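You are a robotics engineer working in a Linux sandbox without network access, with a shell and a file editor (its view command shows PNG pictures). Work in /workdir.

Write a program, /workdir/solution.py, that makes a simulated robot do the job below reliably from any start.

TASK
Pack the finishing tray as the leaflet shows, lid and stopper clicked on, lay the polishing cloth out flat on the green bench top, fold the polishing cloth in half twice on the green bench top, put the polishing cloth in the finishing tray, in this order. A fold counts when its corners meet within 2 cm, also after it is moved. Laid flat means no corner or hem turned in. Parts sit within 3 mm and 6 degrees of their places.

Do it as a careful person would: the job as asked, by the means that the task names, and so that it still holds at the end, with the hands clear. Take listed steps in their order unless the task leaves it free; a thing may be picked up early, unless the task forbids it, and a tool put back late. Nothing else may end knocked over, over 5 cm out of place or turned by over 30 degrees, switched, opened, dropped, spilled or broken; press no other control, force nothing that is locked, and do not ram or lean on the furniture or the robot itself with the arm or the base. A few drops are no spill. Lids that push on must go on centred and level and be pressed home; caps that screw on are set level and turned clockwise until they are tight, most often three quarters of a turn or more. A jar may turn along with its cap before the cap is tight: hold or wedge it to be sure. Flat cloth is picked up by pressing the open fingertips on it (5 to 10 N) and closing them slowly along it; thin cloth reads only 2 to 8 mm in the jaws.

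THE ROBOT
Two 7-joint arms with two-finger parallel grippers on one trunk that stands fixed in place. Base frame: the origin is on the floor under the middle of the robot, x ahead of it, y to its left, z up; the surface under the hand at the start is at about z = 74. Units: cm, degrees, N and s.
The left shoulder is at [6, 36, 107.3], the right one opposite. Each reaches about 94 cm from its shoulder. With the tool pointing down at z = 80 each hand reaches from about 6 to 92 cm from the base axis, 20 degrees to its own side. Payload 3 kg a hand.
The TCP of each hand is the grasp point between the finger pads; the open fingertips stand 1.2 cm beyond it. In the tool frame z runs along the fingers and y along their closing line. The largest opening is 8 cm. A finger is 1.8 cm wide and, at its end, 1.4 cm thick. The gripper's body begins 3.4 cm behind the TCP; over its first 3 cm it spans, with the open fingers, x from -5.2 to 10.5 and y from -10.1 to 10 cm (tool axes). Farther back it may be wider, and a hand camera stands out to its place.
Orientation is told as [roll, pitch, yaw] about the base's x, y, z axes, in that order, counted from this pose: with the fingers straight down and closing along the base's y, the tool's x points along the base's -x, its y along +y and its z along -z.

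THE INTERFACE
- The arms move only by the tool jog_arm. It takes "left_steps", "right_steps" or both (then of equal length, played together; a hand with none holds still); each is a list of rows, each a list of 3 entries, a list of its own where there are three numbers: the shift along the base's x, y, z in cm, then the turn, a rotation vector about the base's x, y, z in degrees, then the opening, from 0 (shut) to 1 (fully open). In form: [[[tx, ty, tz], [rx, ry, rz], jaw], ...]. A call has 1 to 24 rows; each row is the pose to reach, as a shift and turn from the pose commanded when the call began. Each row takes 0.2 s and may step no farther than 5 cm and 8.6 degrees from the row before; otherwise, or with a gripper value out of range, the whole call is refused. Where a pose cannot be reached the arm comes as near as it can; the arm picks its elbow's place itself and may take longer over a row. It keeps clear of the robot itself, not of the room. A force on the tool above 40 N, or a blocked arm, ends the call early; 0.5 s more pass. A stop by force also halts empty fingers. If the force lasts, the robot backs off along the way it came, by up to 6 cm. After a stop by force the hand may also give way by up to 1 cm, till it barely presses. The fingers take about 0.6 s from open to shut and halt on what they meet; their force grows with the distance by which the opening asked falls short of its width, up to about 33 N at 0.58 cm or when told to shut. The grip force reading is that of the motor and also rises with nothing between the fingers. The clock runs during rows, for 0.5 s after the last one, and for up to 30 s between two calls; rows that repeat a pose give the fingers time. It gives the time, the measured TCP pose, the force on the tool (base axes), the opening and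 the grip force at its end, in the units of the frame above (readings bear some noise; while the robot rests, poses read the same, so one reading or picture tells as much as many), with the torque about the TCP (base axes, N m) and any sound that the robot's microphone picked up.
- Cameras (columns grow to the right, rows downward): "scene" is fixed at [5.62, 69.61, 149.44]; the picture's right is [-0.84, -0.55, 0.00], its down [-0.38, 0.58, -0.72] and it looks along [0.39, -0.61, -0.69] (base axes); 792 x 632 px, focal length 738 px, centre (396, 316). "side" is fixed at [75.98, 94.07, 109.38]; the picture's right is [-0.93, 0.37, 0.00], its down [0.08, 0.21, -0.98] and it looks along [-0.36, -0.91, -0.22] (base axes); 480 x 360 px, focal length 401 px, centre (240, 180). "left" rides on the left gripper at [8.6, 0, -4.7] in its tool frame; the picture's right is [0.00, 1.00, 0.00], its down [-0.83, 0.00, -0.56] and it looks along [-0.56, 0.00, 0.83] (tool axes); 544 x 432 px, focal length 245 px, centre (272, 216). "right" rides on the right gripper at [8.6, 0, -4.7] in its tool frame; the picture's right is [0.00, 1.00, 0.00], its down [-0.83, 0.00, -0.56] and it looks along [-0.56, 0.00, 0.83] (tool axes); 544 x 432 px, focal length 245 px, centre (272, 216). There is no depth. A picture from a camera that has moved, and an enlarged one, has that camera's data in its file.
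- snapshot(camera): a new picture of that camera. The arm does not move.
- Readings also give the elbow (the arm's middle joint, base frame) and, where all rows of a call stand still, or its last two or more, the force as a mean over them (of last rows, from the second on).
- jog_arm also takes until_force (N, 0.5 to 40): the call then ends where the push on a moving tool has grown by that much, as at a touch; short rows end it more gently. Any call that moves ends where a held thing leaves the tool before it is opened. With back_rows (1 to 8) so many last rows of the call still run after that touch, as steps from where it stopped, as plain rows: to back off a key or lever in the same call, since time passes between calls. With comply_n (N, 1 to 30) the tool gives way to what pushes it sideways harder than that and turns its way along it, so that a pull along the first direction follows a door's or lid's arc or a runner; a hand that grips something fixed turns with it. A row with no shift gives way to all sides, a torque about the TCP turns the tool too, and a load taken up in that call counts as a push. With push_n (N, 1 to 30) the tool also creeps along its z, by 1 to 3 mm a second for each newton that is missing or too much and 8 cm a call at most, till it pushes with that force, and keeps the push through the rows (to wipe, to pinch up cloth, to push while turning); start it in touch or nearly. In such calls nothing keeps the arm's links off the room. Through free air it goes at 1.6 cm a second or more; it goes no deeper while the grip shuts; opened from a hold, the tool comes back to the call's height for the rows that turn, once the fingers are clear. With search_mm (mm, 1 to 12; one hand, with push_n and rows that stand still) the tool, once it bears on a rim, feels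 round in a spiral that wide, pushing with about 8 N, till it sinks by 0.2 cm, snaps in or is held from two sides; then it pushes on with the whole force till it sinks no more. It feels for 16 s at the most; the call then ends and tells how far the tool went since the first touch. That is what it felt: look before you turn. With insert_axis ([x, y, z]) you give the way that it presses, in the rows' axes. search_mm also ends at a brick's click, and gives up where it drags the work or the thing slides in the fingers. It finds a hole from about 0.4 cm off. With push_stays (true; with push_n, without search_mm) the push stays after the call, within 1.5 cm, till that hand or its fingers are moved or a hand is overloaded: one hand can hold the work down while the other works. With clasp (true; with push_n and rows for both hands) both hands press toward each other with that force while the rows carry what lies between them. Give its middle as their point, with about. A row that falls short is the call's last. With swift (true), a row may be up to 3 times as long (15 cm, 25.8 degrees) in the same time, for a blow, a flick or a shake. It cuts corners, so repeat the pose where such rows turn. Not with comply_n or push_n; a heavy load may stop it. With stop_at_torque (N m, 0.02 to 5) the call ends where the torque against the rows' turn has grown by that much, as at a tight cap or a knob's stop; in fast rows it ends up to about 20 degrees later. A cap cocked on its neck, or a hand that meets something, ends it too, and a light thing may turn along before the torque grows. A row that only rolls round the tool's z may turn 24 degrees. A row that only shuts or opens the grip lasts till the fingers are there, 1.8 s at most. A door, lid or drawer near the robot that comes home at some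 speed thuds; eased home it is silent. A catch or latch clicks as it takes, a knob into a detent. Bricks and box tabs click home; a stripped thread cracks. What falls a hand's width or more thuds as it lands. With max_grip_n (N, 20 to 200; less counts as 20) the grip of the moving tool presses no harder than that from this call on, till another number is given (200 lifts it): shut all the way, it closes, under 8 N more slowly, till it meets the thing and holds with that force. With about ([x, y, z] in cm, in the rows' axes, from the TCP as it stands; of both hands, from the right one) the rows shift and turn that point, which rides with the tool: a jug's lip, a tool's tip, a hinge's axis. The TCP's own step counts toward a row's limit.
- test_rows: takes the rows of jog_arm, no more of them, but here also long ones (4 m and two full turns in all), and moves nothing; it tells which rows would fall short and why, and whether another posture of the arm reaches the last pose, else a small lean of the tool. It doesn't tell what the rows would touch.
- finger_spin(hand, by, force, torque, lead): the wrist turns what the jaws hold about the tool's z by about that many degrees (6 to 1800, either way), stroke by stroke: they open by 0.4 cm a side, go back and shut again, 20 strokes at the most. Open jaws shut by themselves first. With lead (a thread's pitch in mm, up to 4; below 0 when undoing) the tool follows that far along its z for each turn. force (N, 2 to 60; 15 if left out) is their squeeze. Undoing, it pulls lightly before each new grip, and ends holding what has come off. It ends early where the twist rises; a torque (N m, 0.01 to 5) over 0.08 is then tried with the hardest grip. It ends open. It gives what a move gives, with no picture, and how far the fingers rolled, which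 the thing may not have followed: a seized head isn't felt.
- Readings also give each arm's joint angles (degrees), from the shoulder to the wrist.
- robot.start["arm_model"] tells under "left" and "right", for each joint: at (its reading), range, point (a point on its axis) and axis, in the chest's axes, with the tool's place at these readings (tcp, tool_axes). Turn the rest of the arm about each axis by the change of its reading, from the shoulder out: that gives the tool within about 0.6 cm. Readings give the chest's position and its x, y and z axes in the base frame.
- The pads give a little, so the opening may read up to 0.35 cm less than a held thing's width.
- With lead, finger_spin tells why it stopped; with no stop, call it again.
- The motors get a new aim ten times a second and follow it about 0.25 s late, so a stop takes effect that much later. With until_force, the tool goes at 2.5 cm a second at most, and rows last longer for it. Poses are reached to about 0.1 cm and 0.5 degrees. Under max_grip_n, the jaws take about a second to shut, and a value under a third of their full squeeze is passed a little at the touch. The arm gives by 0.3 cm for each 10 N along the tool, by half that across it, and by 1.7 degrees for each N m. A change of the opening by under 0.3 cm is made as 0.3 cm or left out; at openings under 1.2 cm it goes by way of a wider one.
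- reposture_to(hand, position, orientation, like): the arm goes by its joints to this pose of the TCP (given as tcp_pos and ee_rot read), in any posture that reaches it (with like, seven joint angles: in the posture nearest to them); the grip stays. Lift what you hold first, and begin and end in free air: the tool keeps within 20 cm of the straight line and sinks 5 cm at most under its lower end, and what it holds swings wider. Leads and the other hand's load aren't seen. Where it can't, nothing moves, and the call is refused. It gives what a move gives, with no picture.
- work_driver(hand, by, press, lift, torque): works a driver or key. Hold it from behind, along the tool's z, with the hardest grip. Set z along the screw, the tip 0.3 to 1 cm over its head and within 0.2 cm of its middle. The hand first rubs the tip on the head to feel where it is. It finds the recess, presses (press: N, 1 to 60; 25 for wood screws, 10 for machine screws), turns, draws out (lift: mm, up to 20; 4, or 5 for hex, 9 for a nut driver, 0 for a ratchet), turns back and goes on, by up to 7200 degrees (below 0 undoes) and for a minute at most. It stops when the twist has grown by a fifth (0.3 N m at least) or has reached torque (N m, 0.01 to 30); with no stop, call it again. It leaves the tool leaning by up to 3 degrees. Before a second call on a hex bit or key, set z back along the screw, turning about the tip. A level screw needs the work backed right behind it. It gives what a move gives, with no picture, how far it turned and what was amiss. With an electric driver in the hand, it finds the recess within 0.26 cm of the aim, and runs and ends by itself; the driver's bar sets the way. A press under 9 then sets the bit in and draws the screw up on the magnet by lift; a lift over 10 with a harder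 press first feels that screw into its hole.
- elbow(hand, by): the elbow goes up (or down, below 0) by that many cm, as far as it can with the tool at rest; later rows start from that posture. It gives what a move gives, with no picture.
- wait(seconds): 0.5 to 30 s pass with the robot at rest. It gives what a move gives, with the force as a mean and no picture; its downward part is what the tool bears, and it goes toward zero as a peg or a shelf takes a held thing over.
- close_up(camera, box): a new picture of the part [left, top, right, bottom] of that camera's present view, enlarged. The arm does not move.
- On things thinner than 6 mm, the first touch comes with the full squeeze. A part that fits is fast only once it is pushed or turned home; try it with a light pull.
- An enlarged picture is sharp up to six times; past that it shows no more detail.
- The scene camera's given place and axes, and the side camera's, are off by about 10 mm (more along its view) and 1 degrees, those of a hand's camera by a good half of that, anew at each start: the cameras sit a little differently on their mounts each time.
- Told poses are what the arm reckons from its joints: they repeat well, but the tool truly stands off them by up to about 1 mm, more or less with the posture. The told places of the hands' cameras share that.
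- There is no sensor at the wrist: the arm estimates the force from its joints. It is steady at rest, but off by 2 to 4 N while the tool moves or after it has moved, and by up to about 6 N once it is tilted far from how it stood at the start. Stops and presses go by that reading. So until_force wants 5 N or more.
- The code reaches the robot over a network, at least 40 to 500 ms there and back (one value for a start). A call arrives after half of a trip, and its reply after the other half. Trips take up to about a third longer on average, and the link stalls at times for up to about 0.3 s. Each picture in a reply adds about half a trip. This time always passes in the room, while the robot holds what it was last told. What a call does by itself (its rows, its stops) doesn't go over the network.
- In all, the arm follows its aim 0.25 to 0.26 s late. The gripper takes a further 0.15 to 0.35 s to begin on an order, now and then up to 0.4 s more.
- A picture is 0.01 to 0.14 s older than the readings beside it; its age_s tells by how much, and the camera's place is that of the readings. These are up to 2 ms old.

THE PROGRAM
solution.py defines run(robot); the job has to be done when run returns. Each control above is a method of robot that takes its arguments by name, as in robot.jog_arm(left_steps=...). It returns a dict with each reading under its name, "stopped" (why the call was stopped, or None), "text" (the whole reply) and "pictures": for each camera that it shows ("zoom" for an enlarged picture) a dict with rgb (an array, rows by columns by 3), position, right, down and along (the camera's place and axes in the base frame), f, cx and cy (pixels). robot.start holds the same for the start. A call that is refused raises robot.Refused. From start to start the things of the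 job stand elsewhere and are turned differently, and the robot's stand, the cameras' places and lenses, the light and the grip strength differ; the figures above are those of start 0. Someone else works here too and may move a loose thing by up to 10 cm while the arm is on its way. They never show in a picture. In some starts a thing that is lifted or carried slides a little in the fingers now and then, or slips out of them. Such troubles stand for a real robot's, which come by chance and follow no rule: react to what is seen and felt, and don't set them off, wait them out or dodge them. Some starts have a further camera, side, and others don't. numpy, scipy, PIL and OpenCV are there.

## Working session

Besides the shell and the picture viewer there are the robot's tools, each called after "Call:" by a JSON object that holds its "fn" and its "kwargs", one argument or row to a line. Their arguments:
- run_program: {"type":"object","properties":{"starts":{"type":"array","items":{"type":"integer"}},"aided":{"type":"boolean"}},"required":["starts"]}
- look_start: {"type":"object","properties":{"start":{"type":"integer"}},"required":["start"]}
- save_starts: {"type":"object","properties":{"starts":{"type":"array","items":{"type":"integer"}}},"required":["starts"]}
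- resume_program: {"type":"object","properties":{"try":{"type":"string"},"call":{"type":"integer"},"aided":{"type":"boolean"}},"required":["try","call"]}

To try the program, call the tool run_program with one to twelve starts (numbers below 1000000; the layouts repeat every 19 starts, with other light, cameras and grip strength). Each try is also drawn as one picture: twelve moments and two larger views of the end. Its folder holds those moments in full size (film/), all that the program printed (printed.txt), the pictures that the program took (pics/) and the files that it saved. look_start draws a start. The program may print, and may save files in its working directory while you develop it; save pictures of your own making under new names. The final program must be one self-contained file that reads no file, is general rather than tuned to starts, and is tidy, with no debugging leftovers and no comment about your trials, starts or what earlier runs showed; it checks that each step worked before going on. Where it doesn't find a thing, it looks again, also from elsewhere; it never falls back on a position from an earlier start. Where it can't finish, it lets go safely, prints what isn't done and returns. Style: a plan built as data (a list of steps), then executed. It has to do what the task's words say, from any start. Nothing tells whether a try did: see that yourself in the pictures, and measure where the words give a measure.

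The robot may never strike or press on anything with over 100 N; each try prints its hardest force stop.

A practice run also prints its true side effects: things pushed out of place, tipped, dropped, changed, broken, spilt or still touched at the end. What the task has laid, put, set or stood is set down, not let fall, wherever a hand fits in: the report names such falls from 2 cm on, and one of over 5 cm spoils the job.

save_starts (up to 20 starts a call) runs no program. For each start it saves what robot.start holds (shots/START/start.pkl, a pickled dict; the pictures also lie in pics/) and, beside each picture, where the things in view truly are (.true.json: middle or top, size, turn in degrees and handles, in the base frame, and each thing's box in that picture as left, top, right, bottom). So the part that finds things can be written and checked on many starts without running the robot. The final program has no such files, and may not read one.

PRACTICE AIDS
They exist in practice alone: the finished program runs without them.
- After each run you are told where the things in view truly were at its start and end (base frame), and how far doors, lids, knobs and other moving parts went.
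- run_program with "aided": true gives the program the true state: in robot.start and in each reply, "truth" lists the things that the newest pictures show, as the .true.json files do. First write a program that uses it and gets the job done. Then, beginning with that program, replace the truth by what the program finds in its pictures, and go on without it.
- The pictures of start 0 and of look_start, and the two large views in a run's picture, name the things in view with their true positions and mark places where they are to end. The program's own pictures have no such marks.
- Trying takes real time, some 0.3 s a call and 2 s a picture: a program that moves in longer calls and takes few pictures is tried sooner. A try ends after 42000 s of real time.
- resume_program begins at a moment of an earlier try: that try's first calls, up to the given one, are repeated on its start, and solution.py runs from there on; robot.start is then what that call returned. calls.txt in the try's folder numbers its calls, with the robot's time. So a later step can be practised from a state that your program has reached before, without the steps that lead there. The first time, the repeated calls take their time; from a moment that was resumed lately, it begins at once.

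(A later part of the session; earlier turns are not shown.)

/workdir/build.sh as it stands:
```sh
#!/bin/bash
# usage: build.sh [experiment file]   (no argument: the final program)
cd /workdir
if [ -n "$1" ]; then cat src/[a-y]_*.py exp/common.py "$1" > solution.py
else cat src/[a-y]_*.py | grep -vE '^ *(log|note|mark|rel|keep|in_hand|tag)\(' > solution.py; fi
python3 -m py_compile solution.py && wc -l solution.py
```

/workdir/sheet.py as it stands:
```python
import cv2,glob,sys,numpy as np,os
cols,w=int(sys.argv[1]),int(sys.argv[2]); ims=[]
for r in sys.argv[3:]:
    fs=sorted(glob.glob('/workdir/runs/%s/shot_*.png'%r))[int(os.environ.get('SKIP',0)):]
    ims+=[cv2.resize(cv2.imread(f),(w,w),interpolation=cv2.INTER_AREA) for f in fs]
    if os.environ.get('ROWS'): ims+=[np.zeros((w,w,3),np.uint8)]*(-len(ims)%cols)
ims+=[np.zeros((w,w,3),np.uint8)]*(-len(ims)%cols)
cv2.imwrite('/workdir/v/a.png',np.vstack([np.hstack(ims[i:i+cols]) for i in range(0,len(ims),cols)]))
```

```bash
cd /workdir && cat exp/common.py exp/f1.py exp/c2.py; cat brief.sh show.sh; cat variants.txt; nproc
```

```text
import pickle, time, os, traceback
np.set_printoptions(precision=2, suppress=True, linewidth=200)
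def truth(rig, name):
    for t in getattr(rig, "last_truth", [])[::-1]:
        if t["name"] == name and "centre" in t: return {k: v for k, v in t.items() if k not in ("name", "box", "size", "corners")}
_call = Rig.call
def _logged(self, name, **a):
    t0 = time.time()
    r = _call(self, name, **a)
    self.n = getattr(self, "n", 0) + 1
    if "truth" in r:
        old = getattr(self, "last_truth", list(self.robot.start.get("truth", [])))
        self.last_truth = list({(t["name"], "top" in t): t for t in old + r["truth"]}.values())
    if name not in ("snapshot", "close_up", "test_rows"):
        hs = [h for h in HANDS if h + "_steps" in a or a.get("hand") == h] or HANDS
        extra = {k[:25]: v for k, v in r.items() if not k.startswith(("left", "right", "chest", "stop")) and k not in ("text", "truth", "pictures", "time_s")}
        log("#%d %s t=%.0f (%.0fs)" % (self.n, name.replace("jog_arm", ""), r.get("time_s", 0), time.time() - t0),
              *["%s %s %s w%.2f F%s e%.0f" % (h[0], r[h + "_tcp_pos"], [round(v) for v in r[h + "_ee_rot"]], r[h + "_grip_width"], r[h + "_wrist_force"], lean(self, h)) for h in hs],
              (r["stopped"] or "").replace("the force on the tool changed by as much as", "TOUCH")[:75], extra or "")
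    return r
Rig.call = _logged
def lean(rig, h):
    wrist = rig.pos(h) - 20.7 * rig.axes(h)[:, 2] - SHOULDER[h]
    return SIDE[h] * (np.array(rig.state[h + "_elbow"]) - SHOULDER[h])[:2] @ across(unit(wrist[:2]))
def dump(name, obj):
    pickle.dump(obj, open(name + ".pkl", "wb"))
def raw(view):
    return dict(rgb=view.rgb, f=view.f, cx=view.centre[0] + .5, cy=view.centre[1] + .5, position=view.told_pos,
                right=view.told_axes[:, 0], down=view.told_axes[:, 1], along=view.told_axes[:, 2])
_logf = open("log.txt", "a")
def log(*a):
    print(*a, file=_logf, flush=True)
def save_site(site):
    rig = site.rig
    dump("site", dict(corr=rig.correction, gain=rig.gain, bench=site.bench, leaflet=site.leaflet, tray=(site.tray.foot, site.tray.yaw), n=rig.n, lens=rig.lens, side="side" in rig.robot.start["pictures"]))
def resume(robot, folder, packed=PARTS):
    S = pickle.load(open("/workdir/runs/%s/site.pkl" % folder, "rb"))
    r = robot.wait(seconds=0.5)
    L = {h: (v["f"], v["centre"]) if isinstance(v, dict) else v for h, v in S["lens"].items()}
    r["pictures"] = {h: dict(f=L[h][0], cx=L[h][1][0], cy=L[h][1][1]) for h in HANDS}
    if S.get("side", True): r["pictures"]["side"] = None
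    robot.start = r
    rig = Rig(robot); rig.last_truth = r.get("truth", []); rig.n = 1
    for h in HANDS:
        if rig.width(h) < 1.5: rig.jaw[h] = 0.0
    rig.correction, rig.gain = S["corr"], S["gain"]
    site = Workplace(rig); site.bench, site.leaflet, site.tray = S["bench"], S["leaflet"], Place(*S["tray"])
    pk = Packer(site); pk.packed = list(packed)
    for p in packed: site.places[p] = pk.home(p)
    dump("site", S)
    return rig, site, pk
def shot(rig, im):
    rig.shots = getattr(rig, "shots", 0) + 1
    cv2.imwrite("shot_%02d.png" % rig.shots, im[:, :, ::-1])
def picture(view, o, t, tag):
    g = Grid(o.centre - 26, o.centre + 26, 0.1); im = view.sample(view.rgb, g.points(74.1)).copy()
    P = lambda p: tuple(int(v) for v in g.cells(p)[::-1])
    for p, r in zip(o.edge, o.raised): cv2.circle(im, P(p), 1, (0, 255, 255) if r < LOW else (255, 0, 255), -1)
    for an in o.anchors(): cv2.circle(im, P(an.point - 0.8 * an.inward), int(3 + 4 * an.corner), (0, 255, 0) if an.hem > .5 else (255, 255, 255), -1)
    if t:
        for k, p in enumerate(t["own_corners"]):
            cv2.circle(im, P(np.array(p)), 7, (255, 0, 0), 2 if p[2] < 74.4 else -1)
        tag += " %.2f" % t["lies_open"]
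    cv2.putText(im, tag + " A%.2f" % o.openness, (5, 26), 0, 0.9, (255, 255, 255), 2)
    return im
def draw(rig, view, o, tag):
    shot(rig, picture(view, o, truth(rig, "polishing cloth"), tag)); rig.marked = rig.shots
def cloth_line(rig, tag):
    t = truth(rig, "polishing cloth")
    if t is None: return log("CLOTH #%d" % rig.n, tag)
    C = np.array(t["own_corners"]); D = sorted(np.linalg.norm(a - b) for i, a in enumerate(C) for b in C[:i])
    log("CLOTH #%d" % rig.n, tag, " ".join("%.1f,%.1f,%.1f" % (c[0], c[1], c[2] - 74) for c in C), "| pairs %.1f %.1f" % tuple(D[:2]) if D[-1] > 15 else "| spread %.1f" % D[-1], "top %.1f open %.2f" % (t["top_z"] - 74, t["lies_open"]))
_tag = [""]
def tag(t): _tag[0] = t; log("move", t)
def note(rig, views, o):
    tag = _tag[0]; _tag[0] = ""
    rig.looks = getattr(rig, "looks", 0) + 1
    q = o.quad(); cloth_line(rig, "look%d %s A%.2f slack %.1f ext %s" % (rig.looks, tag, o.openness, o.slack(), extent(o.edge).round(1)))
    dump("look_%02d" % rig.looks, dict(views=[(raw(v), rig.correction[h]) for v, h in zip(views, HANDS * 2)], truth=truth(rig, "polishing cloth"), tag=tag))
    draw(rig, views[0], o, "%d %s" % (rig.looks, tag)); rig.last_o = o
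def mark(rig, poses):
    poses = {h: (p.position, p.axes) for h, p in poses.items()}
    log("poses", [(h, np.round(p, 1), round(yaw_of(h, a)), np.round(a[:, 2], 2)) for h, (p, a) in poses.items()])
    if not hasattr(rig, "last_o"): return
    f = "shot_%02d.png" % rig.marked; im = cv2.imread(f); g = Grid(rig.last_o.centre - 26, rig.last_o.centre + 26, 0.1)
    for p, a in poses.values():
        ends = [tuple(int(v) for v in g.cells(p + s * 2.3 * a[:, 1])[::-1]) for s in (1, -1)]
        cv2.line(im, *ends, (255, 0, 0), 4)
    cv2.imwrite(f, im)
def variant():
    f = "/workdir/variant.txt"; k = int(open(f).read()); open(f, "w").write(str(k + 1)); return k
def keep(rig, view, point, tag=""):
    g = Grid(point[:2] - 20.8, point[:2] + 20.8, 0.08); im = view.sample(view.rgb, g.points(point[2]))[:521, :521].copy(); t = truth(rig, "polishing cloth")
    for k, p in enumerate(t["own_corners"] if t else []):
        q = g.cells(np.array(p)); cv2.circle(im, (int(q[1]), int(q[0])), 6, (255, 0, 0), 2)
    cloth_line(rig, tag); rig.trays = getattr(rig, "trays", 0) + 1
    dump("tray_%02d" % rig.trays, dict(view=(raw(view), rig.correction["right"]), truth=t))
    cv2.putText(im, tag, (5, 28), 0, 0.9, (255, 255, 255), 2)
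    shot(rig, im)
def rel(rig, tag, cam=None, picture=False):
    if not getattr(rig, "last_truth", None): return
    if tag in ("hang", "swept"):
        im = cv2.resize(rig.look("right").rgb[:, 56:488], (521, 521)); cv2.putText(im, tag, (5, 28), 0, 0.9, (255, 255, 255), 2); shot(rig, im)
    else: rig.look(cam or ("side" if "side" in rig.robot.start["pictures"] else "scene"))
    cloth_line(rig, tag)
def in_hand(pk, tag):
    rig = pk.rig; h = pk.grasp.hand
    if not getattr(rig, "last_truth", None): return
    t = truth(rig, pk.part.name)
    mid = pk.offset + pk.attitude[:, 2] * pk.part.height / 2
    log("inhand", tag, pk.part.name, ((np.array(t["centre"]) - rig.pos(h)) @ rig.axes(h) - mid).round(2), "tilt", t["tilt"], "w", rig.width(h))
def pack_all(site, pk, parts=PARTS):
    for part in parts:
        for _ in range(4):
            try:
                pk.pack(part); break
            except Trouble as e:
                print(e); log("TROUBLE", e)
                try: pk.put_aside()
                except Trouble as e2: log("TROUBLE2", e2)
        else: return False
    return True
def zoom(rig, point, tag, cam="scene", half=18):
    v = rig.look(cam); c = v.project(point); r = half * v.f / np.linalg.norm(v.pos - point)
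    box = [int(x) for x in (c[0] - r, c[1] - r * .8, c[0] + r, c[1] + r * .8)]
    im = rig.call("close_up", camera=cam, box=box)["pictures"]["zoom"]["rgb"]
    im = cv2.resize(im, (521, 521), interpolation=cv2.INTER_AREA); cv2.putText(im, tag, (5, 28), 0, 0.9, (255, 255, 255), 2); shot(rig, im)
ROUNDS = 14
def run(robot):
    rig = Rig(robot); rig.last_truth = robot.start.get("truth", [])
    site = Workplace(rig); plan = make_plan(site)
    for s in plan[6:]: s.tries = 2
    try:
        left = execute(robot, plan[:6]); save_site(site); log("PACKED", not left, rig.n)
        if not left: left = execute(robot, plan[6:])
        site.lift_hands(); print("undone", [s.goal for s in left])
    except Exception as e:
        print(traceback.format_exc()[-600:]); log("FAILED", repr(e))
import dataclasses
ROUNDS = 10
def run(robot):
    global FIRST_FOLD, SECOND_FOLD
    V = eval(open("/workdir/variants.txt").read()); folder, first, *v = V[variant() % len(V)]; log("variant", v)
    if v: FIRST_FOLD, SECOND_FOLD = dataclasses.replace(FIRST_FOLD, **v[0]), dataclasses.replace(SECOND_FOLD, **v[1]); globals().update(*v[2:])
    rig, site, pk = resume(robot, folder)
    plan = make_plan(site); ch = plan[6].let_go.__self__; ch.tolerance = 2.0
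    for s in plan[6:]: s.tries = 1
    try:
        if first > 6: ch.where = ch.middle; ch.look()
        left = execute(robot, plan[first:])
        site.lift_hands(); print("undone", [s.goal for s in left])
    except Exception as e:
        print(traceback.format_exc()[-600:]); log("FAILED", repr(e))
#!/bin/bash
# usage: brief.sh N -> short story of the newest N runs
cd /workdir; for r in $(ls runs | tail -$1); do echo "== $r"; python3 - runs/$r/log.txt <<'PY'
import sys,re
out=[]
for l in open(sys.argv[1]):
    l=l.strip()
    m=re.match(r'CLOTH #(\d+) look(\d+) (.*?) ?A([\d.]+) slack ([\d.]+)',l)
    if m:
        t=m.group(3); x=re.search(r'\| (pairs \S+ \S+|spread \S+)',l)
        out.append('%s%s %s%s'%(m.group(2)+':',re.sub(r' -?\d\d$','',t),m.group(4)[1:] if m.group(4)<'1' else m.group(4),' '+x.group(1) if x and 'fold' in t else '')); n=m.group(1)
    elif l.startswith('CLOTH') and 'tray' in l: x=re.search(r'\| (pairs \S+ \S+|spread \S+)',l); out.append('tray '+(x.group(1) if x else ''))
    elif l.startswith('size'): out.append(l[l.index('excess'):])
    elif l.startswith(('TROUBLE','FAILED','PACKED')): out.append('\n  '+l[:110]+'\n  ')
    elif l.startswith('DONE') and 'cloth' in l: out.append('<%s #%s>'%(l.split()[1].upper(),n))
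    elif 'passed its limit' in l: out.append('!!%s %sN'%(l.split()[0],re.search(r'limit at (\d*)',l).group(1)))
print(' | '.join(out))
PY
done
#!/bin/bash
# usage: show.sh N COLS WIDTH [regex] -> cloth lines and sheet of the newest N runs
cd /workdir; R=$(ls runs | tail -$1); for r in $R; do echo "== $r"; grep -E "${4:-CLOTH|^variant|^pinch|limit|FAILED|TROUBLE}" runs/$r/log.txt | cut -c1-190; done; python3 sheet.py $2 $3 $R
[("134_start5","fold2",dict(attempts=A,profs=[
("now",.8,1.6,[(29,16.3),(28,15.1),(12,12.1),(7,8.8),(1.5,1.5),(0,.6)]),
("mid",.8,1.6,[(29,16.3),(28,14.5),(20,12),(5,9.5),(-2,1.5),(-4,.6)]),
("low",.8,1.6,[(29,16.3),(28,14.5),(20,12),(14,8),(8,1.5),(-4,.6)]),
("tips",.8,1.6,[(29,16.3),(28,14.5),(22,13),(7,12),(2,8.5),(-3,1.5),(-4,.6)]),
("bob",.8,2.5,[(29,16.3),(28,14.5),(20,12),(16,9),(14,12),(10,8.5),(8,11.5),(4,7),(2,9),(-3,1.5),(-4,.6)]),
("tilt",.8,1.6,[(29,16.3,-30),(28,14.5,-30),(20,12,-38),(5,9.5,-45),(-2,5,-40),(-4,3,-25),(-4,.6)]),
("now",.8,1.6,[(29,16.3),(28,15.1),(12,12.1),(7,8.8),(1.5,1.5),(0,.6)]),
])) for A in [[(6.5,0.5,0,6,6,4.6),(8,0.5,0,6,9,4.6),(8,0.5,0.5,6,6,4.6),(8,0.5,0,3.2,3.2,4.6)]]]
2
```

```bash
cd /workdir && ./build.sh && grep -nE 'log\(|note\(|mark\(|rel\(|keep\(|in_hand|tag\(|truth' solution.py; python3 -m pyflakes solution.py 2>&1 | head; awk 'length>130' solution.py | wc -l
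```

```text
2204 solution.py
320:    grey = np.log(view.sample(view.rgb[..., :2].astype(np.float32).mean(-1), points) + 8)
496:        smooth = np.log(cv2.GaussianBlur(view.rgb.astype(np.float32), (0, 0), blur) + 20)
1355:    greys = [np.log(view.rgb[..., :2].astype(np.float32).mean(-1) + 8) for view in views]
python3.13: No module named pyflakes
5
```

Call:
{"fn": "run_program", "kwargs": {
  "starts": [1016,1017]
}}

```text
start 1016: the program ran to its end; ended at 755 s after 362 calls; force stops 0; side effects: none; picture: runs/136_start1016/film.png
truly, at the start (base frame, cm): wax tin middle [28.3, 30.2, 76.0], turned 157.0 degrees; teak oil bottle middle [38.6, 27.4, 78.1], turned 94.0 degrees; cork rubbing block middle [45.2, 40.1, 75.8], turned 45.0 degrees; wax tin lid middle [39.0, 7.1, 74.6], turned 135.0 degrees; bottle stopper middle [43.7, 30.6, 75.2], turned 179.0 degrees; polishing cloth middle [64.6, 28.2, 75.8], its own corners [[58.7, 34.5, 74.1], [53.0, 25.5, 74.3], [73.7, 25.6, 74.1], [68.7, 37.8, 74.1]], 30% lying open; green bench top top [53.5, -5.0, 74.0], turned -90.0 degrees; finishing tray top [38.5, -38.0, 74.6], turned -90.0 degrees; leaflet middle [70.1, -8.0, 87.3], turned -85.0 degrees; finishing tray middle [42.0, -38.0, 75.4], turned -90.0 degrees
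truly, at the end (base frame, cm): wax tin middle [57.9, -43.7, 77.2], turned 131.0 degrees; teak oil bottle middle [54.2, -37.8, 78.1], turned 43.0 degrees; cork rubbing block middle [45.2, 40.1, 75.8], turned 45.0 degrees; wax tin lid middle [57.9, -43.7, 79.0], turned 96.0 degrees; bottle stopper middle [50.7, -13.3, 75.0], turned -9.0 degrees; polishing cloth middle [64.6, 28.2, 75.8], its own corners [[58.7, 34.5, 74.1], [53.0, 25.5, 74.3], [73.7, 25.6, 74.1], [68.7, 37.8, 74.1]], 30% lying open; green bench top top [53.5, -5.0, 74.0], turned -90.0 degrees; finishing tray top [42.7, -50.2, 74.6], turned -94.0 degrees; leaflet middle [70.1, -8.0, 87.3], turned -85.0 degrees; water bottle middle [41.0, 92.5, 105.4], turned 0.0 degrees; box of wood screws middle [24.0, 92.5, 97.4], turned 0.0 degrees
Could not pack the bottle stopper: the bottle stopper does not go into its place
Could not pack the bottle stopper: the bottle stopper does not go into its place
Could not pack the bottle stopper: the bottle stopper slid in the fingers
Could not pack the bottle stopper: the bottle stopper does not go into its place
Could not pack the bottle stopper: the bottle stopper does not go into its place
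Could not pack the bottle stopper: the bottle stopper does not go into its place
Could not pack the bottle stopper: the bottle stopper does not go into its place
Could not pack the bottle stopper: the bottle stopper does not go into its place
Could not pack the bottle stopper: the bottle stopper does not go into its place
Could not pack the bottle stopper: the bottle stopper does not go into its place
Could not let go: the bottle stopper left the fingers
Not done: pack the bottle stopper, pack the cork rubbing block, lay the cloth out flat, fold the cloth in half, fold the cloth in half again, put the cloth in the tray

start 1017: the program ran to its end; ended at 1466 s after 665 calls; force stops 1, the hardest at 50 N; side effects: none; picture: runs/136_start1017/film.png
truly, at the start (base frame, cm): wax tin middle [36.2, 40.7, 76.0], turned 96.0 degrees; teak oil bottle middle [27.4, 34.9, 78.1], turned 171.0 degrees; cork rubbing block middle [33.9, 2.5, 75.8], turned 162.0 degrees; wax tin lid middle [37.2, 13.6, 74.6], turned -70.0 degrees; bottle stopper middle [27.2, 15.5, 75.2], turned 50.0 degrees; polishing cloth middle [64.7, 24.9, 76.0], its own corners [[59.7, 30.5, 74.1], [53.0, 23.3, 74.5], [71.5, 25.0, 74.1], [72.9, 33.8, 74.1]], 25% lying open; green bench top top [53.5, -5.0, 74.0], turned -90.0 degrees; finishing tray top [38.5, -38.0, 74.6], turned -90.0 degrees; leaflet middle [72.4, -13.3, 87.3], turned -92.0 degrees; finishing tray middle [42.0, -38.0, 75.4], turned -90.0 degrees
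truly, at the end (base frame, cm): wax tin middle [53.2, -30.4, 77.2], turned 51.0 degrees; teak oil bottle middle [53.1, -38.3, 79.3], turned 128.0 degrees; cork rubbing block middle [53.0, -45.7, 77.0], turned -90.0 degrees; wax tin lid middle [53.2, -30.4, 79.0], turned -153.0 degrees; bottle stopper middle [53.1, -38.3, 83.4], turned 2.0 degrees; polishing cloth middle [38.7, -37.3, 74.9], its own corners [[30.5, -29.4, 74.8], [31.2, -29.6, 74.9], [30.6, -29.9, 74.7], [30.8, -29.5, 74.7]], 27% lying open; green bench top top [53.5, -5.0, 74.0], turned -90.0 degrees; finishing tray top [38.5, -38.0, 74.6], turned -90.0 degrees; finishing tray middle [42.0, -38.0, 75.4], turned -90.0 degrees; water bottle middle [41.0, 92.5, 105.4], turned 0.0 degrees; leaflet middle [72.4, -13.3, 87.3], turned -92.0 degrees; box of wood screws middle [24.0, 92.5, 97.4], turned 0.0 degrees; double groove rail middle [51.0, -70.5, 75.1], turned 0.0 degrees; double groove rail middle [44.0, -70.5, 75.1], turned 0.0 degrees; single groove rail middle [37.0, -70.5, 75.1], turned 0.0 degrees
The job is done.
```

View /workdir/runs/136_start1016/film.png

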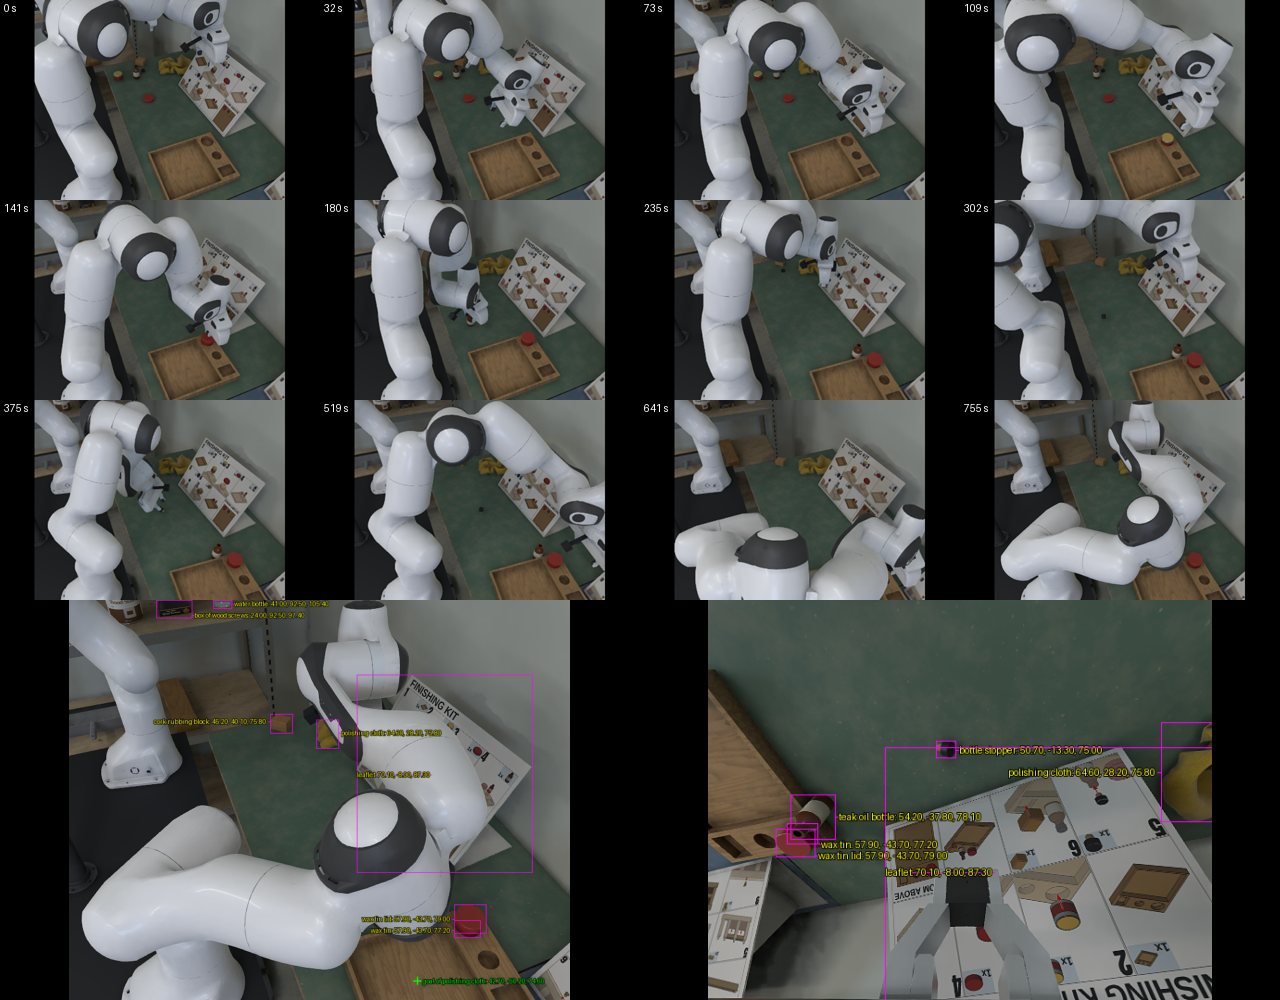

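```bash
cd /workdir; ls runs/136_start1016 runs/136_start1016/film; ls runs/136_start1016/pics | head -150 | tr '\n' ' '; head -120 runs/136_start1016/calls.txt | cut -c1-200
```

```text
runs/136_start1016:
calls.txt
film
film.png
pics
printed.txt
solution.py

runs/136_start1016/film:
00_0s.png
01_32s.png
02_73s.png
03_109s.png
04_141s.png
05_180s.png
06_235s.png
07_302s.png
08_375s.png
09_519s.png
10_641s.png
11_755s.png
000_left.json 000_left.png 000_right.json 000_right.png 000_scene.json 000_scene.png 000_side.json 000_side.png 003_left.json 003_left.png 004_right.json 004_right.png 007_left.json 007_left.png 008_right.json 008_right.png 011_left.json 011_left.png 012_right.json 012_right.png 014_left.json 014_left.png 015_right.json 015_right.png 018_left.json 018_left.png 019_right.json 019_right.png 021_left.json 021_left.png 022_right.json 022_right.png 025_left.json 025_left.png 026_right.json 026_right.png 028_left.json 028_left.png 029_right.json 029_right.png 034_left.json 034_left.png 036_right.json 036_right.png 038_left.json 038_left.png 039_right.json 039_right.png 043_right.json 043_right.png 046_right.json 046_right.png 047_zoom.json 047_zoom.png 050_zoom.json 050_zoom.png 052_zoom.json 052_zoom.png 056_right.json 056_right.png 060_right.json 060_right.png 068_right.json 068_right.png 069_zoom.json 069_zoom.png 071_right.json 071_right.png 075_right.json 075_right.png 076_zoom.json 076_zoom.png 078_zoom.json 078_zoom.png 081_zoom.json 081_zoom.png 084_right.json 084_right.png 087_right.json 087_right.png 100_right.json 100_right.png 101_zoom.json 101_zoom.png 103_right.json 103_right.png 106_right.json 106_right.png 107_zoom.json 107_zoom.png 109_zoom.json 109_zoom.png 112_zoom.json 112_zoom.png 115_right.json 115_right.png 119_right.json 119_right.png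 127_right.json 127_right.png 128_zoom.json 128_zoom.png 130_right.json 130_right.png 133_left.json 133_left.png 134_right.json 134_right.png 136_left.json 136_left.png 137_right.json 137_right.png 141_right.json 141_right.png 143_right.json 143_right.png 144_zoom.json 144_zoom.png 148_zoom.json 148_zoom.png 150_zoom.json 150_zoom.png 153_right.json 153_right.png 157_right.json 157_right.png 170_right.json 170_right.png 173_right.json 173_right.png 174_zoom.json 174_zoom.png 176_zoom.json 176_zoom.png 178_zoom.json 178_zoom.png 182_left.json 182_left.png 183_right.json 183_right.png 186_left.json 186_left.png 187_right.json 187_right.png 190_zoom.json 190_zoom.png 192_zoom.json 192_zoom.png 195_zoom.json 195_zoom.png 1 1.4 s jog_arm
2 3.4 s jog_arm
3 3.6 s snapshot
4 4.1 s snapshot
5 6.3 s jog_arm
6 6.6 s snapshot
7 7.0 s snapshot
8 19.5 s jog_arm
9 19.8 s snapshot
10 20.2 s snapshot
11 22.3 s jog_arm
12 22.6 s snapshot
13 23.0 s snapshot
14 24.9 s jog_arm
15 25.2 s snapshot
16 25.6 s snapshot
17 28.6 s jog_arm
18 28.9 s snapshot
19 29.4 s snapshot
20 32.3 s jog_arm
21 32.5 s snapshot
22 32.9 s snapshot
23 35.9 s jog_arm
24 36.1 s snapshot
25 36.6 s snapshot
26 39.5 s jog_arm
27 42.3 s jog_arm
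28 44.3 s jog_arm
29 44.6 s snapshot
30 45.0 s snapshot
31 47.3 s jog_arm
32 47.6 s snapshot
33 48.0 s snapshot
34 64.5 s jog_arm
35 66.7 s jog_arm
36 67.0 s snapshot
37 72.9 s jog_arm
38 73.2 s snapshot
39 74.0 s close_up
40 78.9 s jog_arm
41 79.2 s close_up
42 81.7 s jog_arm
43 82.0 s close_up
44 84.4 s jog_arm
45 86.6 s jog_arm
46 86.9 s snapshot
47 91.6 s jog_arm
48 95.6 s jog_arm
49 95.9 s snapshot
50 97.1 s jog_arm
51 99.8 s jog_arm
52 101.2 s jog_arm
53 103.0 s jog_arm
54 104.5 s jog_arm
55 104.8 s snapshot
56 105.6 s close_up
57 108.2 s jog_arm
58 108.5 s snapshot
59 114.6 s jog_arm
60 114.9 s snapshot
61 115.7 s close_up
62 119.5 s jog_arm
63 119.8 s close_up
64 121.9 s jog_arm
65 122.2 s close_up
66 124.4 s jog_arm
67 126.5 s jog_arm
68 126.7 s snapshot
69 132.7 s jog_arm
70 133.0 s snapshot
71 134.3 s jog_arm
72 136.3 s jog_arm
73 137.5 s jog_arm
74 139.3 s jog_arm
75 141.1 s jog_arm
76 143.5 s jog_arm
77 145.9 s jog_arm
78 148.3 s jog_arm
79 149.4 s jog_arm
80 151.2 s jog_arm
81 151.6 s snapshot
82 152.4 s close_up
83 154.9 s jog_arm
84 155.2 s snapshot
85 161.1 s jog_arm
86 161.4 s snapshot
87 162.2 s close_up
88 167.0 s jog_arm
89 167.3 s close_up
90 169.9 s jog_arm
91 170.2 s close_up
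92 173.3 s jog_arm
93 174.7 s jog_arm
94 175.0 s snapshot
95 179.8 s jog_arm
96 184.2 s jog_arm
97 184.5 s snapshot
98 185.8 s jog_arm
99 186.8 s jog_arm
100 189.1 s jog_arm
101 190.5 s jog_arm
102 192.2 s jog_arm
103 194.1 s jog_arm
104 194.4 s snapshot
105 195.2 s close_up
106 197.6 s jog_arm
107 197.9 s snapshot
108 204.5 s jog_arm
109 204.8 s snapshot
110 205.2 s snapshot
111 207.3 s jog_arm
112 207.5 s snapshot
113 207.9 s snapshot
114 221.1 s jog_arm
115 224.1 s jog_arm
116 224.3 s snapshot
117 229.7 s jog_arm
118 230.0 s snapshot
119 230.8 s close_up
120 234.5 s jog_arm
```

```bash
cd /workdir && python3 - <<'E'
import cv2,numpy as np
d='runs/136_start1016/pics/'
ims=[cv2.resize(cv2.imread(d+n+'.png'),(544,432)) for n in ['106_right','115_right','119_right','127_right','128_zoom','130_right']]
cv2.imwrite('v/a.png',np.vstack([np.hstack(ims[:3]),np.hstack(ims[3:])]))
E
```

```text
(no output)
```

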